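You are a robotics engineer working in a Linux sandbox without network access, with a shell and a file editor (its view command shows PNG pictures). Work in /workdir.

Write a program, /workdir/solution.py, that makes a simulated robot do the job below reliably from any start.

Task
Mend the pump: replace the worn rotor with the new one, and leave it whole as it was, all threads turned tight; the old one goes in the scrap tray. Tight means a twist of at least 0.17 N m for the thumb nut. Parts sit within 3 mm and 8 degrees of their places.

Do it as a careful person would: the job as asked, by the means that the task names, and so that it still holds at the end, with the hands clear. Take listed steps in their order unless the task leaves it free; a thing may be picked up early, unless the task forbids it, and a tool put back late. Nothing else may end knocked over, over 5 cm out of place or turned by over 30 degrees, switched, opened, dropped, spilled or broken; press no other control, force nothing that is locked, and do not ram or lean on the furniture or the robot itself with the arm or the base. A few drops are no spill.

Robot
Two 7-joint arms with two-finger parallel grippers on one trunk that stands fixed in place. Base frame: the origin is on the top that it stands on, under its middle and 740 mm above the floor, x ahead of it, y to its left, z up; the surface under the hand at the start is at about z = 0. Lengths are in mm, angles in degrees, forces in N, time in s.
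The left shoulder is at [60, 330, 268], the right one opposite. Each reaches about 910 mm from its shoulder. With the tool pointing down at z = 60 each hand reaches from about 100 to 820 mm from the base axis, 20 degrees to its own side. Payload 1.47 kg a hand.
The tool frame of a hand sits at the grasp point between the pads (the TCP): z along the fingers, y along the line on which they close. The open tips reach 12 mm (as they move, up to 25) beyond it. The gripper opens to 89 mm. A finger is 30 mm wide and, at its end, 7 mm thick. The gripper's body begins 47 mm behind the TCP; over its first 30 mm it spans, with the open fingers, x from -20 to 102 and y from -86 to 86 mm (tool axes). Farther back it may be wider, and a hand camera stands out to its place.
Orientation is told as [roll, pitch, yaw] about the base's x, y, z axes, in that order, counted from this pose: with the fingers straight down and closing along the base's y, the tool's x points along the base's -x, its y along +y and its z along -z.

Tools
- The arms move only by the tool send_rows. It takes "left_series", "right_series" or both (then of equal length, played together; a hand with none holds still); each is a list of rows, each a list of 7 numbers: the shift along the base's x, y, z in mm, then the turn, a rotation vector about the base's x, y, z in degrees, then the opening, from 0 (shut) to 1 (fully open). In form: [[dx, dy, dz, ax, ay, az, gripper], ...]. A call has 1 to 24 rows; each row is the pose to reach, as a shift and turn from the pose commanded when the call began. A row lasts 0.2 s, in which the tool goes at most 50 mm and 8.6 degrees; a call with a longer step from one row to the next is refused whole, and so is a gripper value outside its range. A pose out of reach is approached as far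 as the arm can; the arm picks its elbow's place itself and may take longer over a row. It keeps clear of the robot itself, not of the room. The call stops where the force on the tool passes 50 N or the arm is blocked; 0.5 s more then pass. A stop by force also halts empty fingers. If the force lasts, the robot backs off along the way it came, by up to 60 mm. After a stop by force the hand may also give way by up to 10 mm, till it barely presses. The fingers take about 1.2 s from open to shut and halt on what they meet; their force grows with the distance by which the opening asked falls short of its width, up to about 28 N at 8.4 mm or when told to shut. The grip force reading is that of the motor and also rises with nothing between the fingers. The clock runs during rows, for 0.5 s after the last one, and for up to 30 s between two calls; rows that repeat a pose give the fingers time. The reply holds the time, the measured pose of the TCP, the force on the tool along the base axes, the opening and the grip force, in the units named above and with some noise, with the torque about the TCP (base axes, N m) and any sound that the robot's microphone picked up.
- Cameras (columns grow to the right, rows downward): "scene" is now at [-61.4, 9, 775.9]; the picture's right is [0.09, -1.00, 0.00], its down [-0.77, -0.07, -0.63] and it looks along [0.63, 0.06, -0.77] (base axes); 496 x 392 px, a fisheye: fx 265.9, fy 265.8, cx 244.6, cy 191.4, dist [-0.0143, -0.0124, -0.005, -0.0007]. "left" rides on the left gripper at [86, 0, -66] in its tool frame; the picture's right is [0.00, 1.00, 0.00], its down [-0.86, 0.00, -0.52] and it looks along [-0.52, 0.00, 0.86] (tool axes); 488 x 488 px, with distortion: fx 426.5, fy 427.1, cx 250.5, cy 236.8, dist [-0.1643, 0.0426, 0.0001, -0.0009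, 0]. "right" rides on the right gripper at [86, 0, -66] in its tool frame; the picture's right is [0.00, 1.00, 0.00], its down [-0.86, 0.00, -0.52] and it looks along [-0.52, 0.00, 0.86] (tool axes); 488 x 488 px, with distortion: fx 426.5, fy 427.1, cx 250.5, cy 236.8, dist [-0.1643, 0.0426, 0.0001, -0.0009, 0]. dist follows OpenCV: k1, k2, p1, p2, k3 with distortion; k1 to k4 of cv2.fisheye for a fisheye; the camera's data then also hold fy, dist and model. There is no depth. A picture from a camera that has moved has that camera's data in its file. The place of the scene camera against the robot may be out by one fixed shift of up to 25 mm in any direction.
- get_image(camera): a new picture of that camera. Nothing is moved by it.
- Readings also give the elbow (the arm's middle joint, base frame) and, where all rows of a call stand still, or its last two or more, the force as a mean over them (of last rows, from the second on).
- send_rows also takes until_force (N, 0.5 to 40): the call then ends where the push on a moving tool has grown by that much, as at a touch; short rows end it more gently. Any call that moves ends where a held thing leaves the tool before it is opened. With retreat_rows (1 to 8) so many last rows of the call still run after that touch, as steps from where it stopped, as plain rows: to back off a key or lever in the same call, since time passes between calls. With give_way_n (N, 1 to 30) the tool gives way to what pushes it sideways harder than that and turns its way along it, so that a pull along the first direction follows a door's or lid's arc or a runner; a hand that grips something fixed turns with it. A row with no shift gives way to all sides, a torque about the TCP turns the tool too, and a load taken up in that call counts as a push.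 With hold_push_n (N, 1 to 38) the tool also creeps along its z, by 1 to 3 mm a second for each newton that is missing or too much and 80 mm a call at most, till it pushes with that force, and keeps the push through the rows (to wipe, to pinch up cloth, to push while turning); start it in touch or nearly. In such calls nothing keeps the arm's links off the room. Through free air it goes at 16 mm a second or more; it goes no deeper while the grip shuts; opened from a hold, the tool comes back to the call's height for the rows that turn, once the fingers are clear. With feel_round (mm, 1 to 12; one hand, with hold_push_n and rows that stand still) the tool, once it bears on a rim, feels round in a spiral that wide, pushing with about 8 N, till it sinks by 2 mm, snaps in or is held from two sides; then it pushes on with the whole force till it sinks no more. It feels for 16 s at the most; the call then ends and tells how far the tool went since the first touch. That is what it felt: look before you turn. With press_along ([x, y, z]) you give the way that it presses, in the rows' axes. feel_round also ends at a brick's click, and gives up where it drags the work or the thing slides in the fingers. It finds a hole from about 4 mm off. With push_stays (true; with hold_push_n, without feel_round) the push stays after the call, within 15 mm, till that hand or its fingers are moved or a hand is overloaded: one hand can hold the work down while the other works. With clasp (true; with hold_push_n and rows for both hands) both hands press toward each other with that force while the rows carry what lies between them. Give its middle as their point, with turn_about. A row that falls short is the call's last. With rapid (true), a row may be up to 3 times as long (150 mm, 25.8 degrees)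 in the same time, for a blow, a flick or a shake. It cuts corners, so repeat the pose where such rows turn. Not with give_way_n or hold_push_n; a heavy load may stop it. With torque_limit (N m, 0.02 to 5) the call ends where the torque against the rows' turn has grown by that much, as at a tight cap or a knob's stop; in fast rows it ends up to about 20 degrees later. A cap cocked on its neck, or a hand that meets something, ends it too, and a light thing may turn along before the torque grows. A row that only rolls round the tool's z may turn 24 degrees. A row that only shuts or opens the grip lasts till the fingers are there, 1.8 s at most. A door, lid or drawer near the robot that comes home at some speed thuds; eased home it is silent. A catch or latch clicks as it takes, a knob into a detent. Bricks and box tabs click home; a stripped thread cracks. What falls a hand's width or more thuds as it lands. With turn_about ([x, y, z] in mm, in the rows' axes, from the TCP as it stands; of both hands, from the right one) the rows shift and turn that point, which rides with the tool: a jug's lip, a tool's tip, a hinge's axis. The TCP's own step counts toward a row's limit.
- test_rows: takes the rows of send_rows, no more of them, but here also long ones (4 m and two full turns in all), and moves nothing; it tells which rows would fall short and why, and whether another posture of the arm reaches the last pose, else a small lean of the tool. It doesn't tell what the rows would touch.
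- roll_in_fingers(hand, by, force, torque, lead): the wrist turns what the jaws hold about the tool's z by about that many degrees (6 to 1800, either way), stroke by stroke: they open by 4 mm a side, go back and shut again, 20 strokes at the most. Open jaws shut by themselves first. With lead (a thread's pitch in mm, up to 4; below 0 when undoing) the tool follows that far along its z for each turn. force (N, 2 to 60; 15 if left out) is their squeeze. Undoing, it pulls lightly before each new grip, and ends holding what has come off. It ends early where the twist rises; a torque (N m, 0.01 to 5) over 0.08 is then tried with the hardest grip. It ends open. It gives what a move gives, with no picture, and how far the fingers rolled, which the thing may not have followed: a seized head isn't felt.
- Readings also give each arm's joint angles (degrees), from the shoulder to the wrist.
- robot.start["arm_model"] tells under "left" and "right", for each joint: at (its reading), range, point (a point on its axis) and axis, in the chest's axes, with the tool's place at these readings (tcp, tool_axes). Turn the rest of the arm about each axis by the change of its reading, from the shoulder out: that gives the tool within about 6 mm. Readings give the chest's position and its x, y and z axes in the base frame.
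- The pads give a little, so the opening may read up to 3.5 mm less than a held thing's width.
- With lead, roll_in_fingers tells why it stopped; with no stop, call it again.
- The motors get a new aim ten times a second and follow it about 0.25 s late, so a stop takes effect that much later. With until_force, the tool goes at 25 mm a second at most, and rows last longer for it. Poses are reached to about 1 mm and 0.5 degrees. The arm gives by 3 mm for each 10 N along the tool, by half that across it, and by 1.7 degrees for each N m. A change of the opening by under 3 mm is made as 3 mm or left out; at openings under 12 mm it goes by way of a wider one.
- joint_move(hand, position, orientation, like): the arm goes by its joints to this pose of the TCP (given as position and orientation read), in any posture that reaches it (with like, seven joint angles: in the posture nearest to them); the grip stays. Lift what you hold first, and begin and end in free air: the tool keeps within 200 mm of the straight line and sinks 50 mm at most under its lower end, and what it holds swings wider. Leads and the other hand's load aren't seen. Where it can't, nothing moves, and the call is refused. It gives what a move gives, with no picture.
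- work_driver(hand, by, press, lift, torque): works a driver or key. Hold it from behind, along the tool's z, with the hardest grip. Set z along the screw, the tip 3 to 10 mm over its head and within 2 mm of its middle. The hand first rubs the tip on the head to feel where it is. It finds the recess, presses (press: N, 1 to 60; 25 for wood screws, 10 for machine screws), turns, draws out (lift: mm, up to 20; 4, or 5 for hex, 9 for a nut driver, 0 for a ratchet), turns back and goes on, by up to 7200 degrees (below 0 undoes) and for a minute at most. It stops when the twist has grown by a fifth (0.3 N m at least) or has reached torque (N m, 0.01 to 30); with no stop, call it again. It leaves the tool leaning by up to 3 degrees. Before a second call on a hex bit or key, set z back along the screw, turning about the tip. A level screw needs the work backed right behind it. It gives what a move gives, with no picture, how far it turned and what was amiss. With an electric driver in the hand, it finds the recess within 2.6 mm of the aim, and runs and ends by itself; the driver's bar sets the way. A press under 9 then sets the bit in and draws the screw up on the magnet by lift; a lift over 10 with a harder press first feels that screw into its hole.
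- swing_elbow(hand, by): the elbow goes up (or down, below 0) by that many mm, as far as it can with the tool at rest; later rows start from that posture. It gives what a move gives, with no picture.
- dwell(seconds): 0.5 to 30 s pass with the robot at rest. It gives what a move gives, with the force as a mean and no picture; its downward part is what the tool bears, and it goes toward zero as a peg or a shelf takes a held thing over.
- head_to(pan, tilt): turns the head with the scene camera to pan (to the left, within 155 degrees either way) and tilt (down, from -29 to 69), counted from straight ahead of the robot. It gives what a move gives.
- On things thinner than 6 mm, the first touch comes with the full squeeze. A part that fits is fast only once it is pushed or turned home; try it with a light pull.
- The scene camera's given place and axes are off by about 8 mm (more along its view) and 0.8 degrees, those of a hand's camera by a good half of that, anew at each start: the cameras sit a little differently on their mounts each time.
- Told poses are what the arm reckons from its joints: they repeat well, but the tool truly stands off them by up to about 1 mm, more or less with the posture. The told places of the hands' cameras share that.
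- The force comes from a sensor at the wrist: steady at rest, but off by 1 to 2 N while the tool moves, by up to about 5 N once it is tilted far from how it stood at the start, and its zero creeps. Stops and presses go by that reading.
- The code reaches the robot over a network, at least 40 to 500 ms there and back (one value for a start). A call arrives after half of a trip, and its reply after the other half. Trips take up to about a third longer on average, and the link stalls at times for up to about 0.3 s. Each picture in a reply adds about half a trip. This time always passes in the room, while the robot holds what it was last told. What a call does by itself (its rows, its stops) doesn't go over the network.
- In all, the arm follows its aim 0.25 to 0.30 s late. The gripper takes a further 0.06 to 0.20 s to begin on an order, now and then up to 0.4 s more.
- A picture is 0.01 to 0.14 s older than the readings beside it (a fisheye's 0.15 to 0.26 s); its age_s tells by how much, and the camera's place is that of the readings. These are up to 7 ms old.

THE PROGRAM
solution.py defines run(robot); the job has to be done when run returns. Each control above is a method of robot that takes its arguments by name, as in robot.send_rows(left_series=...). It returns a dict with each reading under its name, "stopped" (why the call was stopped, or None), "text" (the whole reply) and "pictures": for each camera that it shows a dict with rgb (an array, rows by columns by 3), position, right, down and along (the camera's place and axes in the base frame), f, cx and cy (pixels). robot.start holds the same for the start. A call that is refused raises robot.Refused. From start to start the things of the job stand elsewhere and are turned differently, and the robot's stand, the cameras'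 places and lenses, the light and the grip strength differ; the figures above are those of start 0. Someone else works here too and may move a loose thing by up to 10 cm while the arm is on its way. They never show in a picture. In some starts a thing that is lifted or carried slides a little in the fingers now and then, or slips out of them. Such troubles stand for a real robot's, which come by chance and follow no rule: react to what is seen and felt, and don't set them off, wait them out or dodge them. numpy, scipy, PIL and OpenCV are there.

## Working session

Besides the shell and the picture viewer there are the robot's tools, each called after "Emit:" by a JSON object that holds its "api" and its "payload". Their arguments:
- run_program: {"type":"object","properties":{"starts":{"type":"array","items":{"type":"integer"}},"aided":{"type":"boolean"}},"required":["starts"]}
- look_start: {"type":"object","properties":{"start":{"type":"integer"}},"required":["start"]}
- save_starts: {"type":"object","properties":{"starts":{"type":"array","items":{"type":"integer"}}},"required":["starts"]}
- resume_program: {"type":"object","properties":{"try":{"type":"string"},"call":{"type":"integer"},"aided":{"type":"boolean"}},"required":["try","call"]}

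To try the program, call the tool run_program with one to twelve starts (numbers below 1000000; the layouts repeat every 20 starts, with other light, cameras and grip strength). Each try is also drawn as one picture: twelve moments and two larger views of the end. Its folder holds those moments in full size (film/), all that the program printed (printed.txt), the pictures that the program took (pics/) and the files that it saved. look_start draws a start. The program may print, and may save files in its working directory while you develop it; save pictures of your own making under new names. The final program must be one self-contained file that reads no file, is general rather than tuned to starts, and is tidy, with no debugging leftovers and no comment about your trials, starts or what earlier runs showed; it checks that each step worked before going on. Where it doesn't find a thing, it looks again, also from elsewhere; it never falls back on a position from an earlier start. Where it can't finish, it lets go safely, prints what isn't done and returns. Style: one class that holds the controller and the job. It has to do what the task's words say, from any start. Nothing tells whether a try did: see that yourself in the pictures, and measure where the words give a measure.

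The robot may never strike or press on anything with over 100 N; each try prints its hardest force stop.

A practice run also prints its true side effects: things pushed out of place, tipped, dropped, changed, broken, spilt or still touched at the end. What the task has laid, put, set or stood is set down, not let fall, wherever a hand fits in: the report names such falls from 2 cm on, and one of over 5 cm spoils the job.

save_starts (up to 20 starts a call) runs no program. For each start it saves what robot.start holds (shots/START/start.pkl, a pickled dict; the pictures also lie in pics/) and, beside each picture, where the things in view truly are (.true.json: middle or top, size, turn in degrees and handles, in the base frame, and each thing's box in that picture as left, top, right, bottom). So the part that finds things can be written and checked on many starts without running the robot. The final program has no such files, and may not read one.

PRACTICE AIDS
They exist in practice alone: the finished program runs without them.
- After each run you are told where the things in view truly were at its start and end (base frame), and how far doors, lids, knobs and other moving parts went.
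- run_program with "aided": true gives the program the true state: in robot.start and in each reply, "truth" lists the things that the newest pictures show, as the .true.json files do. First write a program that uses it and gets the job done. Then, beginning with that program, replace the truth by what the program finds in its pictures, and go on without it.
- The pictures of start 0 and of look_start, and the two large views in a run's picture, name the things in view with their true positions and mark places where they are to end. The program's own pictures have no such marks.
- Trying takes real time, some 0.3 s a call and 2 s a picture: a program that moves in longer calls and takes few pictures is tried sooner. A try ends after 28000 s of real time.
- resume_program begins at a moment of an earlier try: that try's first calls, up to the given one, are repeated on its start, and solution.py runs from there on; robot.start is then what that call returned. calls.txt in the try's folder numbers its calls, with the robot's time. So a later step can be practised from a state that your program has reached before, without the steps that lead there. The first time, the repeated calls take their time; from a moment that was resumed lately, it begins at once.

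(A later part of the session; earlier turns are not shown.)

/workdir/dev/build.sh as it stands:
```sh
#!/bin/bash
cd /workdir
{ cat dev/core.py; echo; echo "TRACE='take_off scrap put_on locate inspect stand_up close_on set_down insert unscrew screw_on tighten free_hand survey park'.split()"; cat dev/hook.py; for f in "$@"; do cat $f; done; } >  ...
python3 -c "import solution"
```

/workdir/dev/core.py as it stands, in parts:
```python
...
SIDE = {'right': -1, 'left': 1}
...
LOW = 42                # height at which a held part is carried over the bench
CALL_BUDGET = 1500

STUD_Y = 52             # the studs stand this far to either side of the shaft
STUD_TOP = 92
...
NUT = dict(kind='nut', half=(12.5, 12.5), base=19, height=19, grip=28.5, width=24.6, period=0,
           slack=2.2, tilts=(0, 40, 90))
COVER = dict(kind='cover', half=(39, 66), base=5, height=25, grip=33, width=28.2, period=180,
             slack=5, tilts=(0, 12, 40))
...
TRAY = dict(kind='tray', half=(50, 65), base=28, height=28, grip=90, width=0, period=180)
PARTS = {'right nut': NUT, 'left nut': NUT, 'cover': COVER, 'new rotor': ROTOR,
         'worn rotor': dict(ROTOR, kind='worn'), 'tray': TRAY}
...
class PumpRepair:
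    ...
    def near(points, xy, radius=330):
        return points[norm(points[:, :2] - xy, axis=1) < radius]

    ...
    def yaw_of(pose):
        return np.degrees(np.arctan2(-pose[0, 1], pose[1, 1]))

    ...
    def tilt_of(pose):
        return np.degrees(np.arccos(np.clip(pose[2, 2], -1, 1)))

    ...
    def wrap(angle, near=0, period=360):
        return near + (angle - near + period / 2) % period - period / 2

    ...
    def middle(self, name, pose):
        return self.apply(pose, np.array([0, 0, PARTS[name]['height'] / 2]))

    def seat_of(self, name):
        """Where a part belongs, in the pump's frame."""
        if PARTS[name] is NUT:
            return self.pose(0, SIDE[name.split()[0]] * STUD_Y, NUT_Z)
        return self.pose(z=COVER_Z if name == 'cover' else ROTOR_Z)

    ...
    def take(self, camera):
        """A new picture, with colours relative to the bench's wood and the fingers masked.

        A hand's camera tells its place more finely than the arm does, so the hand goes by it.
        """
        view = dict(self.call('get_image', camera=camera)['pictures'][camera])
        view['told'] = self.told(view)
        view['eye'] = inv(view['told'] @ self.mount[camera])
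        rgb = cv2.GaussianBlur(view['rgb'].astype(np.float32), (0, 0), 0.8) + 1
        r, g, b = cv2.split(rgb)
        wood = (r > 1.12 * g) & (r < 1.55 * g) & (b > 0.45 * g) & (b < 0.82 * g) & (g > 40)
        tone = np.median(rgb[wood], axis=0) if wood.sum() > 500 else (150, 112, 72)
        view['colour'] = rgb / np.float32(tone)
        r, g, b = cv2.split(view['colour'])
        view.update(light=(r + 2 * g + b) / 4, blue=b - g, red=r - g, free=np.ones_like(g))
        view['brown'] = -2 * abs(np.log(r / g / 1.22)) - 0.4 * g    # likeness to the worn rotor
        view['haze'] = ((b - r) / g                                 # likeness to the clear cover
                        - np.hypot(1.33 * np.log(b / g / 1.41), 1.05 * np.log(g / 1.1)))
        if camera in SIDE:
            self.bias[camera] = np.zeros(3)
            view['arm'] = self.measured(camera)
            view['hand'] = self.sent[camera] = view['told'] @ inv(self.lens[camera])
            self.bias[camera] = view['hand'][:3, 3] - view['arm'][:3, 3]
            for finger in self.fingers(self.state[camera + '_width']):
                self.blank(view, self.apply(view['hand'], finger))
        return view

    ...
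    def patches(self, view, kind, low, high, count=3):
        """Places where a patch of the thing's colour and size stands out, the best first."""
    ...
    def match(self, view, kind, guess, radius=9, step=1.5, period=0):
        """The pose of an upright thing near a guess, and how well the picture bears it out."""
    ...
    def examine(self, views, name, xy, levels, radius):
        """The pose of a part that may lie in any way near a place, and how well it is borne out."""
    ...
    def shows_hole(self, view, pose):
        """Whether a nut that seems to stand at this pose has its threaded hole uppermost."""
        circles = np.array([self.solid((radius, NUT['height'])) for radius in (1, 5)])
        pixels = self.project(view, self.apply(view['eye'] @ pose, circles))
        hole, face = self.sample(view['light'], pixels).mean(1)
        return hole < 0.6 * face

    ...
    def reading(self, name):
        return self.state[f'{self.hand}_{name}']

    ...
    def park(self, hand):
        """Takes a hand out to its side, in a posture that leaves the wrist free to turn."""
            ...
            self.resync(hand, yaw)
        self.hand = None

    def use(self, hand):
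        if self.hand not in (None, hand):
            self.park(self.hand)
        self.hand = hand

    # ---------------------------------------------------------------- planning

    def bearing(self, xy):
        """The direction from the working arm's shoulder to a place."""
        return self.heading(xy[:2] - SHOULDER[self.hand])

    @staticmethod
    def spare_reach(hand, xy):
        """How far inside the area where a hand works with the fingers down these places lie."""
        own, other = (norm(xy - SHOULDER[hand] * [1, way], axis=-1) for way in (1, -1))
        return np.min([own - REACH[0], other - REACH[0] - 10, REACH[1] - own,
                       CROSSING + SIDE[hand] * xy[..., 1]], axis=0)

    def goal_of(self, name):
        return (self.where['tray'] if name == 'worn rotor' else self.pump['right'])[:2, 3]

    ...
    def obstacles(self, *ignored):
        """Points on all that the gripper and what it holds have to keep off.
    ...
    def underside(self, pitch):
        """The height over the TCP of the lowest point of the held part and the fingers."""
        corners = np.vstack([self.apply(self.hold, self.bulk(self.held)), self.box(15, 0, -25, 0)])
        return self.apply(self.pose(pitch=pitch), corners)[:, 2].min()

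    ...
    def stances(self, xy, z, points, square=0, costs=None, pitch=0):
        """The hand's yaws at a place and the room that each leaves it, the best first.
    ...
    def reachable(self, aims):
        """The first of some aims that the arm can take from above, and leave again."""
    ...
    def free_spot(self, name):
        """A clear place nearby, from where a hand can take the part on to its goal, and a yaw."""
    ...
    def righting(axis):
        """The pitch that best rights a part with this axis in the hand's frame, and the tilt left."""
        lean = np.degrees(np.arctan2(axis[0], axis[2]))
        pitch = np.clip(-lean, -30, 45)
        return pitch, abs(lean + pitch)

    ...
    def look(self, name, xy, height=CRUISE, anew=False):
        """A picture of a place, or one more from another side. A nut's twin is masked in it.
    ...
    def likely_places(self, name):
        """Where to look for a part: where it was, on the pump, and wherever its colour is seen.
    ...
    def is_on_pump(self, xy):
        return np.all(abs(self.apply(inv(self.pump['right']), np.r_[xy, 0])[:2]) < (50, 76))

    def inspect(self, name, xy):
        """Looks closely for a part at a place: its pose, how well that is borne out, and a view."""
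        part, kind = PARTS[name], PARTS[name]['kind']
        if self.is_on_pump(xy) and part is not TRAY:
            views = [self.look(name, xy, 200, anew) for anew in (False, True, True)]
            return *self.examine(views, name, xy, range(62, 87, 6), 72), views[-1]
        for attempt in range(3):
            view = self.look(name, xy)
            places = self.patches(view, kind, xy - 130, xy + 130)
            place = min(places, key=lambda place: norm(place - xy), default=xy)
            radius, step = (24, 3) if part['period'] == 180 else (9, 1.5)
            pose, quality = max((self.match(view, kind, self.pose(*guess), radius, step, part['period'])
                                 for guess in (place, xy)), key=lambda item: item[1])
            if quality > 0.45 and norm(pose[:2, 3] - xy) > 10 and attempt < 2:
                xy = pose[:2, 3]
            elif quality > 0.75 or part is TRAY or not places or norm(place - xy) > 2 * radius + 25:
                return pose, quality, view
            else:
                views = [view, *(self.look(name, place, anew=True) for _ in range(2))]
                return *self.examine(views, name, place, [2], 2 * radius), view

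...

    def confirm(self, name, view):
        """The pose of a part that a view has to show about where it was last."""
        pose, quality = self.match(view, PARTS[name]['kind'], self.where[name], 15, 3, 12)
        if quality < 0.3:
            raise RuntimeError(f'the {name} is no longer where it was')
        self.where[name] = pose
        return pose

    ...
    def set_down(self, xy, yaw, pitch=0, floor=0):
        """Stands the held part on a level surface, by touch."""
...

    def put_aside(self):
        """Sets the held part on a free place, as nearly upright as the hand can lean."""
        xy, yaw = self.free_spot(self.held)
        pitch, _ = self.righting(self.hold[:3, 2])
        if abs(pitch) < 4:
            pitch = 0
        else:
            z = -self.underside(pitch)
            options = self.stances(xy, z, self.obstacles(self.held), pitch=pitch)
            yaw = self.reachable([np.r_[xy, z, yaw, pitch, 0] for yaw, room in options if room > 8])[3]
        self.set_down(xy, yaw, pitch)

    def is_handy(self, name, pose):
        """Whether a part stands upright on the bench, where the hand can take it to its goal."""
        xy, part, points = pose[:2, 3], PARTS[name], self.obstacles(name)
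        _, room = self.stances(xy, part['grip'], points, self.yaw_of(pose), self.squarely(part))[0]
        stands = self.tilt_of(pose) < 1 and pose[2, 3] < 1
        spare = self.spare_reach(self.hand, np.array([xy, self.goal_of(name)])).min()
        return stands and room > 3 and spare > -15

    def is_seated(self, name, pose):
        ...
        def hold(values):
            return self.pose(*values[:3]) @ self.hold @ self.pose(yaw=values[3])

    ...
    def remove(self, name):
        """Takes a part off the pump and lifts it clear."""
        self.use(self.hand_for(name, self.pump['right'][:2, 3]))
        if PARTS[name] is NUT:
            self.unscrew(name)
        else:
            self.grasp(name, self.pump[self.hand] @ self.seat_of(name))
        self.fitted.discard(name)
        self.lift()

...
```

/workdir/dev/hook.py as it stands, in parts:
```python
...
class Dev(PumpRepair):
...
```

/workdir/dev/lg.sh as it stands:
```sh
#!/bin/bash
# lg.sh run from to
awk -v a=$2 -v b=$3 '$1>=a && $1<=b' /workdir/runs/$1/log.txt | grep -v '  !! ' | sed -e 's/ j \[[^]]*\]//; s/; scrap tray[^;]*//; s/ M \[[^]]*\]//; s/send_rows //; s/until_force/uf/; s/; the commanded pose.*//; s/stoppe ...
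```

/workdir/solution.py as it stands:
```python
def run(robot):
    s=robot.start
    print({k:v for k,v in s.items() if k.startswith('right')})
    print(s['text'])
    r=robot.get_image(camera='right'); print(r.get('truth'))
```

```bash
cd /workdir; awk '$1>=56' runs/029_start111/calls.txt | sed 's/ s / /; s/send_rows/r/; s/get_image/IMG/' | tr '\n' ';'; ls runs/029_start111/pics | grep png | tr '\n' ' '; echo; bash dev/lg.sh 030_start111 195 232 10000 >/dev/null;  awk '$1>=198' runs/030_start111/log.txt | grep -v '!!' | sed -E 's/ F \[[^]]*\]//; s/ j \[[^]]*\]//; s/send_rows //' | cut -c1-170
```

```text
56 147.7 r;57 149.1 r;58 150.7 r;59 154.0 r;60 157.1 r;61 157.2 IMG;62 160.0 r;63 164.1 r;64 168.1 r;65 172.1 r;66 176.7 r;67 180.8 r;68 184.8 r;69 188.8 r;70 192.8 r;71 196.7 r;72 200.5 r;73 204.5 r;74 208.5 r;75 212.5 r;76 216.2 r;77 220.2 r;78 224.0 r;79 228.1 r;80 229.5 r;81 230.9 r;82 234.3 r;83 236.0 r;84 237.6 r;85 238.6 r;86 238.7 IMG;87 240.4 r;88 240.5 IMG;89 241.8 test_rows;90 244.1 r;91 249.3 r;92 250.4 r;93 251.8 r;94 253.2 r;95 253.4 test_rows;96 253.4 test_rows;97 259.5 r;98 262.4 r;99 264.6 r;100 266.5 r;101 267.8 r;102 270.0 r;103 274.5 r;104 274.6 IMG;105 277.5 r;106 277.6 IMG;107 279.9 r;108 280.0 IMG;109 281.7 test_rows;110 284.5 r;111 289.7 r;112 290.8 r;113 292.2 r;114 294.8 r;115 295.0 test_rows;116 295.0 test_rows;117 298.7 r;118 300.9 r;119 302.9 r;120 304.1 r;121 305.9 r;122 310.7 r;123 310.7 IMG;124 312.5 r;125 315.1 r;126 316.6 r;127 318.6 r;128 323.3 r;129 325.6 r;130 327.4 r;131 328.6 r;132 330.2 r;133 331.5 r;134 335.1 r;135 342.2 joint_move;136 346.4 r;137 346.5 IMG;138 347.7 r;139 347.7 IMG;140 353.3 r;141 354.1 r;142 356.9 r;143 358.5 r;144 360.6 r;145 364.3 r;146 364.4 IMG;147 365.5 r;148 367.5 r;149 369.4 r;150 370.9 r;151 372.3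 r;152 372.4 IMG;153 373.7 r;154 377.1 r;155 378.6 joint_move;156 383.2 r;157 383.3 IMG;158 385.0 r;159 391.3 r;160 393.0 r;161 393.0 IMG;162 398.8 r;163 398.8 IMG;164 400.1 r;165 404.2 r;166 405.5 r;167 407.5 r;168 412.8 r;169 413.7 r;170 413.8 IMG;171 415.1 r;172 420.3 r;173 421.4 r;174 422.8 r;175 422.9 IMG;176 428.5 r;177 428.6 IMG;178 429.7 r;179 432.8 r;180 434.1 r;181 435.3 r;182 437.2 r;183 437.3 IMG;184 438.4 r;185 443.6 r;186 444.9 r;187 446.3 r;188 446.4 IMG;189 449.7 r;190 449.7 IMG;191 450.8 r;192 453.1 r;193 454.3 r;194 456.0 r;195 460.0 r;196 463.6 r;197 467.7 r;198 471.6 r;199 475.8 r;200 479.7 r;201 484.3 r;202 488.2 r;203 492.2 r;204 495.8 r;205 500.3 r;206 504.1 r;207 507.9 r;208 511.8 r;209 515.9 r;210 519.7 r;211 521.9 r;212 523.9 r;213 525.1 r;214 526.4 r;215 527.6 r;216 528.8 r;217 530.1 r;218 531.3 r;219 532.5 r;220 533.8 r;221 535.0 r;222 535.1 IMG;223 536.4 r;224 539.8 r;225 539.9 IMG;226 541.0 r;227 546.2 r;228 547.5 r;229 548.9 r;230 549.0 IMG;231 552.3 r;232 552.4 IMG;233 553.5 r;234 555.7 r;235 556.9 r;236 558.6 r;237 562.8 r;238 566.6 r;239 570.5 r;240 574.3 r;241 578.7 r;242 582.5 r;243 586.6 r;244 590.4 r;245 594.8 r;246 598.7 r;247 602.7 r;248 606.5 r;249 611.0 r;250 615.0 r;251 619.0 r;252 623.1 r;253 625.5 r;254 627.4 r;255 628.8 r;256 630.0 r;257 631.2 r;258 632.5 r;259 633.7 r;260 634.9 r;261 635.0 IMG;262 636.3 r;263 637.3 r;264 638.6 r;265 643.8 r;266 646.9 joint_move;000_left.png 000_right.png 000_scene.png 008_scene.png 010_left.png 013_left.png 015_left.png 018_left.png 020_left.png 027_right.png 029_right.png 032_right.png 034_right.png 037_right.png 043_right.png 082_right.png 114_right.png 116_right.png 134_right.png 136_right.png 139_right.png 156_right.png 172_left.png 174_left.png 181_left.png 188_left.png 193_right.png 198_right.png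 200_right.png 208_right.png 213_right.png 216_right.png 222_right.png 227_right.png 229_right.png 265_right.png 268_right.png 273_right.png 275_right.png 307_right.png 
 198  488.8 r {'until_force': 6} p [308.6 53.1 118.5] o [0.1 0.0 0.8] M [0.03 -0.04 0.00] w 24.9 g 27.3 stopped in row 5 (right hand): TOUCH
 199  489.8 r  p [308.6 52.2 121.3] o [0.1 0.0 0.8] M [0.04 -0.05 0.00] w 24.9 g 27.8 
 200  491.7 r {'until_force': 6} p [309.9 52.5 113.1] o [0.3 -0.1 0.7] M [0.10 -0.17 0.01] w 24.9 g 28.0 stopped in row 6 (right hand): TOUCH
 201  493.0 r  p [308.5 51.5 112.7] o [0.3 -0.1 0.7] M [0.00 0.01 0.00] w 44.7 g 0.0 
 201  493.0 >> screw_on left nut
 202  494.4 r  p [308.4 52.8 112.5] o [0.3 -0.1 8.8] M [-0.01 -0.10 0.00] w 35.7 g 0.0 
 203  498.4 r {'torque_limit': 0.12} p [309.7 52.0 111.9] o [-0.1 0.2 104.3] M [-0.02 0.04 0.02] w 24.1 g 27.9 
 204  502.3 r  p [308.4 52.9 111.9] o [0.3 0.2 9.1] M [0.04 -0.01 0.00] w 35.7 g 0.0 
 205  506.7 r {'torque_limit': 0.12} p [309.9 51.4 111.3] o [0.0 0.1 104.3] M [0.01 -0.04 0.02] w 24.4 g 28.0 
 206  510.3 r  p [308.7 52.7 111.4] o [0.3 0.4 9.1] M [-0.03 -0.06 0.00] w 35.7 g 0.0 
 207  514.4 r {'torque_limit': 0.12} p [309.7 51.9 110.9] o [0.0 0.1 104.3] M [-0.02 -0.03 0.02] w 24.9 g 27.7 
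 208  518.3 r  p [308.6 52.7 110.5] o [0.3 -0.1 9.1] M [0.04 -0.04 0.00] w 35.7 g 0.0 
 209  522.1 r {'torque_limit': 0.12} p [309.8 51.8 109.8] o [0.0 0.1 104.3] M [-0.03 -0.07 0.02] w 24.9 g 28.3 
 210  526.4 r  p [308.3 53.2 109.9] o [0.2 -0.1 8.8] M [-0.04 -0.11 -0.01] w 36.0 g 0.1 
 211  531.0 r {'torque_limit': 0.12} p [309.8 51.6 109.5] o [-0.2 0.2 104.4] M [0.02 -0.13 0.01] w 24.9 g 27.2 
 212  535.3 r  p [308.3 53.2 109.5] o [0.2 0.2 9.0] M [-0.04 -0.12 -0.02] w 36.0 g 0.1 
 213  539.3 r {'torque_limit': 0.12} p [309.9 51.4 108.9] o [0.0 0.2 104.5] M [0.02 0.02 0.03] w 24.4 g 28.0 
 214  543.1 r  p [308.9 52.8 109.2] o [0.4 -0.1 9.0] M [-0.05 -0.06 0.00] w 35.7 g 0.2 
 215  547.3 r {'torque_limit': 0.12} p [310.0 51.8 108.4] o [0.0 0.2 104.2] M [-0.04 -0.15 0.02] w 24.4 g 28.2 
 216  551.1 r  p [308.2 52.9 108.1] o [0.1 0.3 9.1] M [-0.07 -0.11 0.00] w 35.7 g 0.0 
 217  555.1 r {'torque_limit': 0.12} p [309.8 51.5 107.8] o [0.0 0.3 104.5] M [-0.02 -0.10 0.02] w 24.9 g 27.6 
 218  559.1 r  p [308.4 53.3 107.4] o [-0.1 0.0 8.8] M [0.04 -0.04 0.01] w 35.7 g 0.0 
 219  561.5 r {'torque_limit': 0.12} p [309.4 52.9 107.0] o [0.0 0.1 -39.2] M [0.07 -0.06 -0.19] w 24.4 g 27.4 stopped in row 6 (right hand): the torque grew by the amoun
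 219  561.5 >> tighten [308.91  52.78] 8.97
 220  563.5 r  p [308.1 53.1 107.1] o [0.2 0.1 9.4] M [-0.08 -0.08 0.00] w 35.7 g 0.0 
 221  564.9 r  p [308.5 52.3 106.7] o [0.0 0.1 9.2] M [-0.08 -0.04 0.01] w 24.9 g 28.2 
 222  566.1 r  p [308.5 52.6 106.7] o [-0.1 0.1 1.8] M [0.01 -0.03 0.25] w 24.9 g 28.1 
 223  567.4 r  p [308.3 52.7 106.7] o [0.0 0.0 -6.2] M [-0.06 -0.07 0.24] w 24.9 g 28.2 
 224  568.6 r  p [308.2 53.0 106.9] o [0.0 0.0 -14.7] M [-0.03 -0.08 0.16] w 24.9 g 28.0 
 225  569.8 r  p [308.1 53.2 106.9] o [0.0 0.0 -22.2] M [-0.04 -0.06 0.31] w 24.1 g 28.0 
 226  571.1 r  p [308.1 53.3 106.9] o [0.0 0.0 -22.8] M [0.00 -0.10 0.00] w 35.7 g 0.1 
 227  571.1 PIC 29 right new rotor [310 0 56] y-180 t0; pump cover [310 -1 74] y-90 t0; thumb nut [310 52 79] y82 t0; thumb nut [310 -52 79] y70 t0; worn rotor [290 249 4
 227  571.1 GAP left nut 0.76 q 1.00
 228  572.5 r  p [309.2 52.1 150.0] o [0.1 0.1 -22.8] M [0.02 -0.05 0.00] w 35.7 g 0.0 
 228  572.5 >> free_hand
 229  573.5 r  p [309.0 52.2 149.8] o [0.0 0.1 -22.8] M [0.04 -0.07 0.00] w 44.4 g 0.0 
 229  573.5 >> park right
 230  574.7 r  p [308.6 52.6 200.5] o [0.1 0.1 -22.8] M [0.04 -0.08 -0.01] w 44.4 g 0.1 
 231  580.8 r  p [261.0 -500.2 321.0] o [0.0 0.1 -22.7] M [-0.08 -0.09 0.00] w 88.7 g 0.1 
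 232  583.9 joint_move r  p [260.3 -499.6 320.2] o [-0.2 0.0 -85.3] M [-0.04 -0.09 0.01] w 88.7 g 0.2 
 232  583.9 END wall 1150
```

```bash
cd /workdir; awk '$1>=362 && $1<=406' runs/024_start82/log.txt | grep -v '!!' | sed -E 's/ F \[[^]]*\]//; s/ j \[[^]]*\]//; s/send_rows //; s/new rotor [^;]*; pump cover[^;]*;//' | cut -c1-170; grep -h "GAP" -B1 runs/02[24]_*/log.txt runs/019*/log.txt | grep -o "thumb nut \[[0-9]* -\?[0-9]* 7[0-9]\] y-\?[0-9]*" | sed 's/.*y//' | sort -n | uniq -c | tr '\n' ';'
```

```text
 362  784.8 PIC 113 right  thumb nut [190 18 0] y67 t0; thumb nut [148 0 0] y171 t0; worn rotor [290 200 4] y-60 t0; scrap tray [290 200 0] y-90 t0
 362  784.8    match nut [148.4 -0.4 0.0 -0.0 0.0 0.0] q 0.69
 363  787.8 r  p [149.6 -2.5 149.5] o [0.0 -0.2 45.1] M [-0.05 0.08 -0.04] w 44.4 g 0.0 
 364  787.8 PIC 114 right  thumb nut [190 18 0] y67 t0; thumb nut [148 0 0] y171 t0; worn rotor [290 200 4] y-60 t0; scrap tray [290 200 0] y-90 t0
 365  790.0 r  p [150.3 -1.9 150.2] o [0.0 -0.4 -75.3] M [-0.09 0.04 -0.03] w 44.4 g 0.1 
 366  790.0 PIC 115 right  thumb nut [190 18 0] y67 t0; thumb nut [148 0 0] y171 t0; worn rotor [290 200 4] y-60 t0; scrap tray [290 200 0] y-90 t0
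 366  790.0    examine right nut [148.8 -0.2 0.7 0.0 -1.3 -0.7] tilt 1 q 0.89 (0 s)
 366  790.0 >> close_on right nut [148.6 -0.1 0.0 -0.0 0.0 0.0] [ 148.56   -0.09   28.5  -180.01    0.      0.  ] 0.50 20.60 28.60
 367  792.4 r  p [148.1 0.0 150.1] o [0.0 0.1 179.9] M [-0.12 0.00 -0.04] w 44.4 g 0.1 
 368  797.6 r {'until_force': 6} p [148.9 -0.3 43.3] o [0.0 0.1 179.9] M [-0.05 -0.01 -0.03] w 44.4 g 0.2 
 369  798.8 r {'until_force': 6} p [148.6 -0.2 28.2] o [0.0 0.1 179.9] M [-0.02 0.01 -0.03] w 44.4 g 0.1 
 370  800.2 r  p [148.6 -0.4 28.2] o [0.0 0.1 179.9] M [-0.05 0.02 -0.03] w 24.8 g 28.1 
 371  800.2 PIC 116 right  thumb nut [190 18 0] y67 t0; thumb nut [148 0 0] y171 t0; worn rotor [290 200 4] y-60 t0; scrap tray [290 200 0] y-90 t0
 371  800.2 HOLD right nut [0.1 0.0 -28.2 -179.9 0.1 0.0] -> [-0.1 -0.1 -27.8 179.3 0.1 -0.0] world [149.1 -0.5 0.3 -0.8 0.0 0.0]
 371  800.2 >> insert 84
 372  805.6 r  p [230.1 -51.1 135.1] o [0.1 0.0 2.3] M [-0.02 0.08 -0.03] w 24.8 g 28.2 
 373  806.8 r  p [311.6 -102.3 135.1] o [0.0 0.3 -13.7] M [-0.16 -0.02 -0.04] w 24.8 g 27.9 
 374  806.8 PIC 117 right  thumb nut [190 18 0] y67 t0; thumb nut [311 -102 107] y-23 t0; worn rotor [290 200 4] y-60 t0; scrap tray [290 200 0] y-90 t0
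 374  806.8 HOLD right nut [-0.1 -0.1 -27.8 179.3 0.1 -0.0] -> [0.1 -0.2 -28.0 -178.6 0.1 0.0] world [311.0 -101.8 107.3 167.7 -0.2 -0.0]
 375  808.0 r  p [309.8 -101.6 132.6] o [0.1 -0.2 -14.1] M [-0.11 0.06 -0.03] w 24.8 g 27.8 
 376  810.6 r {'until_force': 6} p [310.1 -101.4 112.3] o [0.0 -0.2 -14.1] M [-0.18 0.04 -0.03] w 24.5 g 27.3 stopped in row 10 (right hand): TOUCH
 377  811.8 r  p [310.1 -101.4 112.2] o [0.0 -0.2 -14.1] M [-0.13 0.02 -0.03] w 44.4 g 0.1 
 377  811.8 >> screw_on right nut
 378  813.4 r  p [310.1 -101.3 112.1] o [0.0 -0.2 -6.1] M [-0.03 -0.10 -0.03] w 35.5 g 0.0 
 379  817.8 r {'torque_limit': 0.12} p [310.3 -101.7 112.5] o [0.1 -0.3 90.0] M [-0.07 0.06 -0.03] w 24.5 g 27.4 
 380  821.4 r  p [310.2 -100.7 112.5] o [-0.1 -0.1 -5.7] M [-0.17 0.05 -0.04] w 35.5 g 0.1 
 381  825.4 r {'torque_limit': 0.12} p [310.3 -101.2 111.5] o [-0.1 -0.3 89.7] M [-0.14 -0.07 -0.01] w 24.5 g 27.9 
 382  829.2 r  p [310.5 -101.1 111.5] o [0.0 -0.1 -5.9] M [-0.09 -0.03 -0.04] w 35.5 g 0.1 
 383  833.2 r {'torque_limit': 0.12} p [310.4 -100.9 111.0] o [0.0 -0.3 89.8] M [-0.09 0.05 -0.06] w 24.8 g 28.6 
 384  836.8 r  p [310.3 -101.3 111.2] o [0.1 -0.1 -5.9] M [-0.06 -0.03 -0.02] w 35.5 g 0.2 
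 385  840.7 r {'torque_limit': 0.12} p [310.2 -101.9 110.3] o [0.1 -0.1 89.7] M [-0.23 0.02 -0.03] w 24.8 g 27.9 
 386  844.5 r  p [310.5 -101.2 110.6] o [0.1 0.0 -5.6] M [-0.01 -0.04 -0.03] w 36.0 g 0.0 
 387  848.5 r {'torque_limit': 0.12} p [310.4 -101.6 109.6] o [0.0 -0.4 89.8] M [-0.11 0.06 -0.02] w 24.8 g 28.0 
 388  852.6 r  p [310.7 -101.3 109.6] o [0.0 -0.1 -5.8] M [-0.02 -0.04 -0.03] w 35.5 g 0.1 
 389  857.0 r {'torque_limit': 0.12} p [310.3 -101.4 108.8] o [-0.1 -0.4 89.9] M [0.00 0.17 -0.03] w 24.5 g 27.8 
 390  860.8 r  p [309.6 -101.5 109.3] o [0.1 -0.1 -5.9] M [-0.06 -0.04 -0.04] w 35.5 g 0.1 
 391  865.0 r {'torque_limit': 0.12} p [310.2 -101.5 108.6] o [-0.2 -0.3 90.0] M [0.04 0.20 -0.07] w 24.5 g 27.6 
 392  868.9 r  p [310.2 -101.5 108.4] o [-0.1 -0.2 -5.7] M [-0.13 -0.01 -0.03] w 35.5 g 0.0 
 393  872.9 r {'torque_limit': 0.12} p [310.2 -101.8 108.1] o [-0.2 -0.1 89.7] M [-0.13 -0.17 -0.03] w 24.8 g 27.9 
 394  876.7 r  p [310.1 -101.2 107.2] o [0.0 0.0 -5.8] M [-0.01 0.01 -0.05] w 35.5 g 0.1 
 395  879.0 r {'torque_limit': 0.12} p [310.2 -101.1 108.1] o [-0.1 0.0 -54.8] M [-0.09 -0.08 -0.13] w 24.8 g 28.2 stopped in row 6 (right hand): the torque grew by the a
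 395  879.0 >> tighten [ 311.02 -101.99] -5.75
 396  881.0 r  p [310.3 -101.8 108.3] o [0.0 0.1 -5.1] M [-0.06 -0.03 -0.04] w 36.0 g 0.0 
 397  882.4 r  p [311.2 -101.8 108.3] o [0.1 0.1 -5.2] M [-0.02 0.03 0.02] w 24.5 g 27.8 
 398  883.6 r  p [311.0 -101.8 108.2] o [0.1 0.1 -13.3] M [0.03 -0.01 0.11] w 24.5 g 28.0 
 399  884.8 r  p [311.1 -101.9 108.2] o [0.1 0.1 -21.1] M [0.02 -0.02 0.09] w 24.5 g 27.6 
 400  886.0 r  p [311.0 -102.0 108.2] o [0.1 0.2 -29.1] M [-0.06 0.00 0.17] w 24.5 g 28.0 
 401  887.2 r  p [310.9 -102.0 108.2] o [0.1 0.2 -36.8] M [-0.18 -0.05 0.21] w 24.0 g 28.2 
 402  888.4 r  p [310.8 -102.0 108.2] o [0.1 0.2 -44.6] M [-0.01 -0.02 0.33] w 24.5 g 27.9 
 403  889.4 r  p [310.8 -102.0 108.1] o [0.1 0.2 -45.2] M [-0.05 -0.01 -0.05] w 35.5 g 0.2 
 404  889.4 PIC 118 right  thumb nut [190 18 0] y67 t0; thumb nut [310 -102 79] y-58 t0; worn rotor [290 200 4] y-60 t0; scrap tray [290 200 0] y-90 t0
 404  889.4 GAP right nut 0.09 q 1.00
 405  890.7 r  p [311.0 -102.1 150.6] o [0.1 -0.3 -45.8] M [-0.05 -0.01 -0.05] w 35.5 g 0.0 
 405  890.7 >> put_on left nut
 405  890.7 >> stand_up left nut
 405  890.7 >> locate left nut
 405  890.7 >> inspect left nut [190.91  17.73]
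 406  893.1 r  p [191.0 17.7 149.8] o [0.1 -0.1 -54.7] M [-0.06 -0.01 -0.04] w 44.4 g 0.0 
      1 -58;      2 7;      1 41;      1 60;      1 61;      1 63;      1 66;      1 67;      2 68;      2 69;      1 70;      5 71;      8 72;      3 73;      1 74;      7 75;      5 76;     10 77;      2 78;     10 79;      5 80;      4 83;      5 86;      1 87;      3 90;      1 91;      2 92;      3 93;      2 94;      2 95;      1 96;      1 98;      1 99;      2 138;
```

```bash
cd /workdir/dev; python3 - <<'EOF'
s=open('core.py').read()

old=s[s.index("    def inspect(self, name, xy):"):s.index("    def confirm(self, name, view):")]
new='''    def stands(self, name, pose):
        return self.tilt_of(pose) < (3 if PARTS[name] is COVER else 8) and pose[2, 3] < 2

    def inspect(self, name, xy):
        """Looks closely for a part at a place: its pose, how well that is borne out, and a view.

        Where one view leaves doubt, three are taken: always for a nut, as it can lean unnoticed.
        """
        part, kind = PARTS[name], PARTS[name]['kind']
        if self.is_on_pump(xy) and part is not TRAY:
            views = [self.look(name, xy, 200, anew) for anew in (False, True, True)]
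            return *self.examine(views, name, xy, range(62, 87, 6), 72), views[-1]
        radius, step = (24, 3) if part['period'] == 180 else (9, 1.5)
        for _ in range(3):
            view = self.look(name, xy)
            places = self.patches(view, kind, xy - 130, xy + 130)
            place = min(places, key=lambda place: norm(place - xy), default=xy)
            pose, quality = max((self.match(view, kind, self.pose(*guess), radius, step, part['period'])
                                 for guess in (place, xy)), key=lambda item: item[1])
            if quality < LIKELY:
                break
            shift, xy = norm(pose[:2, 3] - xy), pose[:2, 3]
            place, places = xy, [xy]
            if shift < 10:
                break
        absent = not places or norm(place - xy) > 2 * radius + 25
        if absent or part is TRAY or quality > SURE and part is not NUT:
            return pose, quality, view
        views = [view, *(self.look(name, place, anew=True) for _ in range(2))]
        closer, support = self.examine(views, name, place, [2], 2 * radius)
        agrees = self.stands(name, closer) and norm(closer[:2, 3] - pose[:2, 3]) < 3
        if agrees or quality > SURE and support < FOUND:
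            return pose, max(quality, support), view
        return closer, support, view

    def locate(self, name):
        """Finds a loose part, however it lies, and ends over it."""
        part, tried = PARTS[name], []
        self.unwind()
        for xy in self.likely_places(name):
            xy = self.pump['right'][:2, 3] if self.is_on_pump(xy) else xy
            looks = sum(norm(xy - other) < 20 for other in tried)
            if looks > (not self.is_on_pump(xy)) or np.any(self.near(self.tall, xy, 10)[:, 2] > 150):
                continue
            tried.append(xy)
            pose, quality, view = self.inspect(name, xy)
            if quality < (LIKELY if part is TRAY else FOUND):
                continue
            if part is NUT and self.tilt_of(pose) < 20 and self.shows_hole(view, pose):
                pose = pose @ self.pose(z=NUT['height'], pitch=180)
            if part is COVER and abs(self.wrap(self.yaw_of(pose) - self.yaw_of(self.where[name]))) > 90:
                pose = pose @ self.pose(yaw=180)
            if self.stands(name, pose):
                pose = self.pose(*self.middle(name, pose)[:2], 0, self.yaw_of(pose))
            self.where[name] = pose
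            return pose
        raise RuntimeError(f'the {name} is not to be found')

'''
s=s.replace(old,new)

s=s.replace("""CALL_BUDGET = 1500
""","""CALL_BUDGET = 1500
LIKELY, FOUND, SURE = 0.45, 0.56, 0.75      # shares of a part's outline that pictures bear out
""")

old="""    # ---------------------------------------------------------------- planning
"""
new='''    def unwind(self):
        """Parks the working hand if its elbow has wandered round toward the first joint's end."""
        if self.hand and abs(self.reading('joint angles')[0]) > 100:
            self.park(self.hand)

'''+old
s=s.replace(old,new)

old=s[s.index("    def put_aside(self):"):s.index("    def is_handy(")]
new='''    def put_aside(self):
        """Sets the held part on a free place, as nearly upright as the hand can lean."""
        (xy, yaw), pitch = self.free_spot(self.held), 0
        lean, _ = self.righting(self.hold[:3, 2])
        if abs(lean) > 4:
            z = -self.underside(lean)
            options = self.stances(xy, z, self.obstacles(self.held), pitch=lean)
            aims = [np.r_[xy, z, yaw, lean, 0] for yaw, room in options if room > 8]
            with suppress(RuntimeError):
                yaw, pitch = self.reachable(aims)[3:5]
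        self.set_down(xy, yaw, pitch)

'''
s=s.replace(old,new)

old="""        stands = self.tilt_of(pose) < 1 and pose[2, 3] < 1
        spare = self.spare_reach(self.hand, np.array([xy, self.goal_of(name)])).min()
        return stands and room > 3 and spare > -15
"""
new="""        spare = self.spare_reach(self.hand, np.array([xy, self.goal_of(name)])).min()
        return self.stands(name, pose) and room > 3 and spare > -15
"""
assert old in s
s=s.replace(old,new)

old="""        \"\"\"Takes a part off the pump and lifts it clear.\"\"\"
"""
s=s.replace(old,old+"        self.unwind()\n")
open('core.py','w').write(s)
EOF
awk 'length>104{print FILENAME": "FNR": "length}' core.py
cat > res2.py <<'EOF'

class Res(Dev):
    WALL=2400; MAXCALLS=700; TELL=True
    def prepare(s):
        s.fitted={'right nut','cover','new rotor'}
        Dev.prepare(s)
        s.where['new rotor']=s.pump['right']@s.seat_of('new rotor')
        s.where['left nut']=s.pose(250,-8)
        s.skip=7
    def take_off(s,n): s.skip-=1; s.skip>=0 or Dev.take_off(s,n)
    def scrap(s,n): s.skip-=1; s.skip>=0 or Dev.scrap(s,n)
    def put_on(s,n): s.skip-=1; s.skip>=0 or Dev.put_on(s,n)
def run(robot):
    class Fake:
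        start=dict(robot.start,pictures={h:robot.get_image(camera=h)['pictures'][h] for h in SIDE})
    s=Res(Fake); s.robot=robot; s.run()
EOF
cd ..; bash dev/build.sh dev/res2.py; sed -n 203,207p runs/029_start104/calls.txt
```

```text
203 588.2 s get_image
204 590.0 s send_rows
205 592.8 s send_rows
206 593.2 s get_image
207 595.0 s send_rows
```

Emit:
{"api": "resume_program", "payload": {"try": "029_start104", "call": 204, "aided": true}}

```text
start 104: the program ran to its end; ended at 845 s after 106 calls; force stops 0; side effects: none; picture: runs/032_start104/film.png
truly, at the start (base frame, mm): new rotor middle [250.0, -258.0, 18.0], turned 114.0 degrees; pump cover middle [360.0, -50.0, 87.0], turned -90.0 degrees; thumb nut middle [360.0, 2.0, 89.0], turned -90.0 degrees; thumb nut middle [360.0, -102.0, 89.0], turned -90.0 degrees; worn rotor middle [360.0, -50.0, 74.0], turned -90.0 degrees; scrap tray top [340.0, 200.0, 4.0], turned -90.0 degrees; scrap tray middle [340.0, 200.0, 14.0], turned -90.0 degrees; leaflet middle [689.0, -138.0, 133.0], turned -100.0 degrees
truly, at the end (base frame, mm): new rotor middle [360.0, -50.0, 74.0], turned -180.0 degrees; pump cover middle [360.0, -50.0, 87.0], turned -90.0 degrees; thumb nut middle [360.0, 2.0, 88.0], turned -58.0 degrees; thumb nut middle [360.0, -102.0, 88.0], turned 68.0 degrees; worn rotor middle [339.0, 200.0, 22.0], turned -60.0 degrees; scrap tray top [340.0, 200.0, 4.0], turned -90.0 degrees; scrap tray middle [340.0, 200.0, 14.0], turned -90.0 degrees
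  39  676.5    examine left nut [207.4 -1.9 4.4 -9.0 -37.7 12.0] tilt 39 q 1.00 (0 s)
  57  715.3    examine left nut [200.0 5.6 -0.1 -0.0 -0.5 -0.5] tilt 1 q 0.98 (0 s)
The pump is mended.
 104  844.4 END wall 272
```

```bash
cd /workdir; cat dev/drop.py; bash dev/build.sh dev/drop.py
```

```text
import random as _r
TRUE={'nut':'thumb nut','cover':'pump cover','rotor':'new rotor','worn':'worn rotor'}
class Drop(Dev):
    """injects drops at a random row of a carry"""
    P=0.6; HIGH=0.6; fuse=None; washeld=None; WALL=2400; MAXCALLS=1100; lost=None
    LIMIT={'nut':2,'cover':2,'rotor':1,'worn':1}
    def call(s,control,**kw):
        if not hasattr(s,'rng'): s.rng=_r.Random(int(sum(s.state['right_position'])*1000+s.robot.start['pictures']['scene']['rgb'].sum())); s.count={}
        if s.held!=s.washeld:
            s.washeld=s.held; s.fuse=None
            if s.held and s.count.get(s.held,0)<s.LIMIT[PARTS[s.held]['kind']] and s.rng.random()<s.P:
                s.high=s.rng.random()<s.HIGH; s.fuse=s.rng.uniform(0,1.3 if s.high else 3.5)
        if control=='send_rows' and s.held and s.fuse is not None:
            key=s.hand+'_series'; rows=kw[key]; k=99; pump=s.pump['right'][:2,3]
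            for i,r in enumerate(rows):
                z=s.foot()+r[2]; over=s.is_on_pump(s.aim[s.hand][:2]+r[:2]); seat=s.seat_of(s.held)[2,3]
                if (z>seat+22 if over else z>25) and (over or not s.high):
                    s.fuse-=0.2
                    if s.fuse<0: k=i; break
            if k<99:
                k=min(k,len(rows)-1); rows=[list(r) for r in rows[:k+2]]; g=(s.gap+6)/89
                for r in rows[k:]: r[6]=g
                kw[key]=rows; s.fuse=None; s.count[s.held]=s.count.get(s.held,0)+1
                r=super().call(control,**kw); s.lost=s.held
                s.say('DROP',s.held,_f(s.reading('position')-s.pump['right'][:3,3],0),top=True)
                s.grip[s.hand]=0; r=super().call(control,**{key:[[0]*7]}); r['stopped']='the held thing left the tool'
                return r
        r=super().call(control,**kw)
        return r
    def locate(s,name):
        n=s.calls
        try: pose=super().locate(name)
        except RuntimeError:
            ts=[t for t in s.truth if t['name']==TRUE.get(PARTS[name]['kind']) and 'centre' in t]; s.say('NOTFOUND',name,[(t['centre'],t['tilt']) for t in ts],top=True); raise
        ts=[t for t in s.truth or [] if t['name']==TRUE.get(PARTS[name]['kind']) and 'centre' in t]
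        if ts:
            mid=s.apply(pose,np.array([0,0,PARTS[name]['height']/2])); t=min(ts,key=lambda t:norm(mid-t['centre'])); e=norm(mid-t['centre']); de=abs(s.tilt_of(pose)-t['tilt'])
            if s.lost==name or t['tilt']>2 or e>3 or de>8:
                s.say('FOUND',name,'at',_f(t['centre']-s.pump['right'][:3,3],0),'tilt',t['tilt'],'in',s.calls-n,'calls',('WRONG e %.1f tilt %.0f'%(e,s.tilt_of(pose)) if e>3 or de>8 else ''),top=True)
        s.lost=None
        return pose
def run(robot): Drop(robot).run()
```

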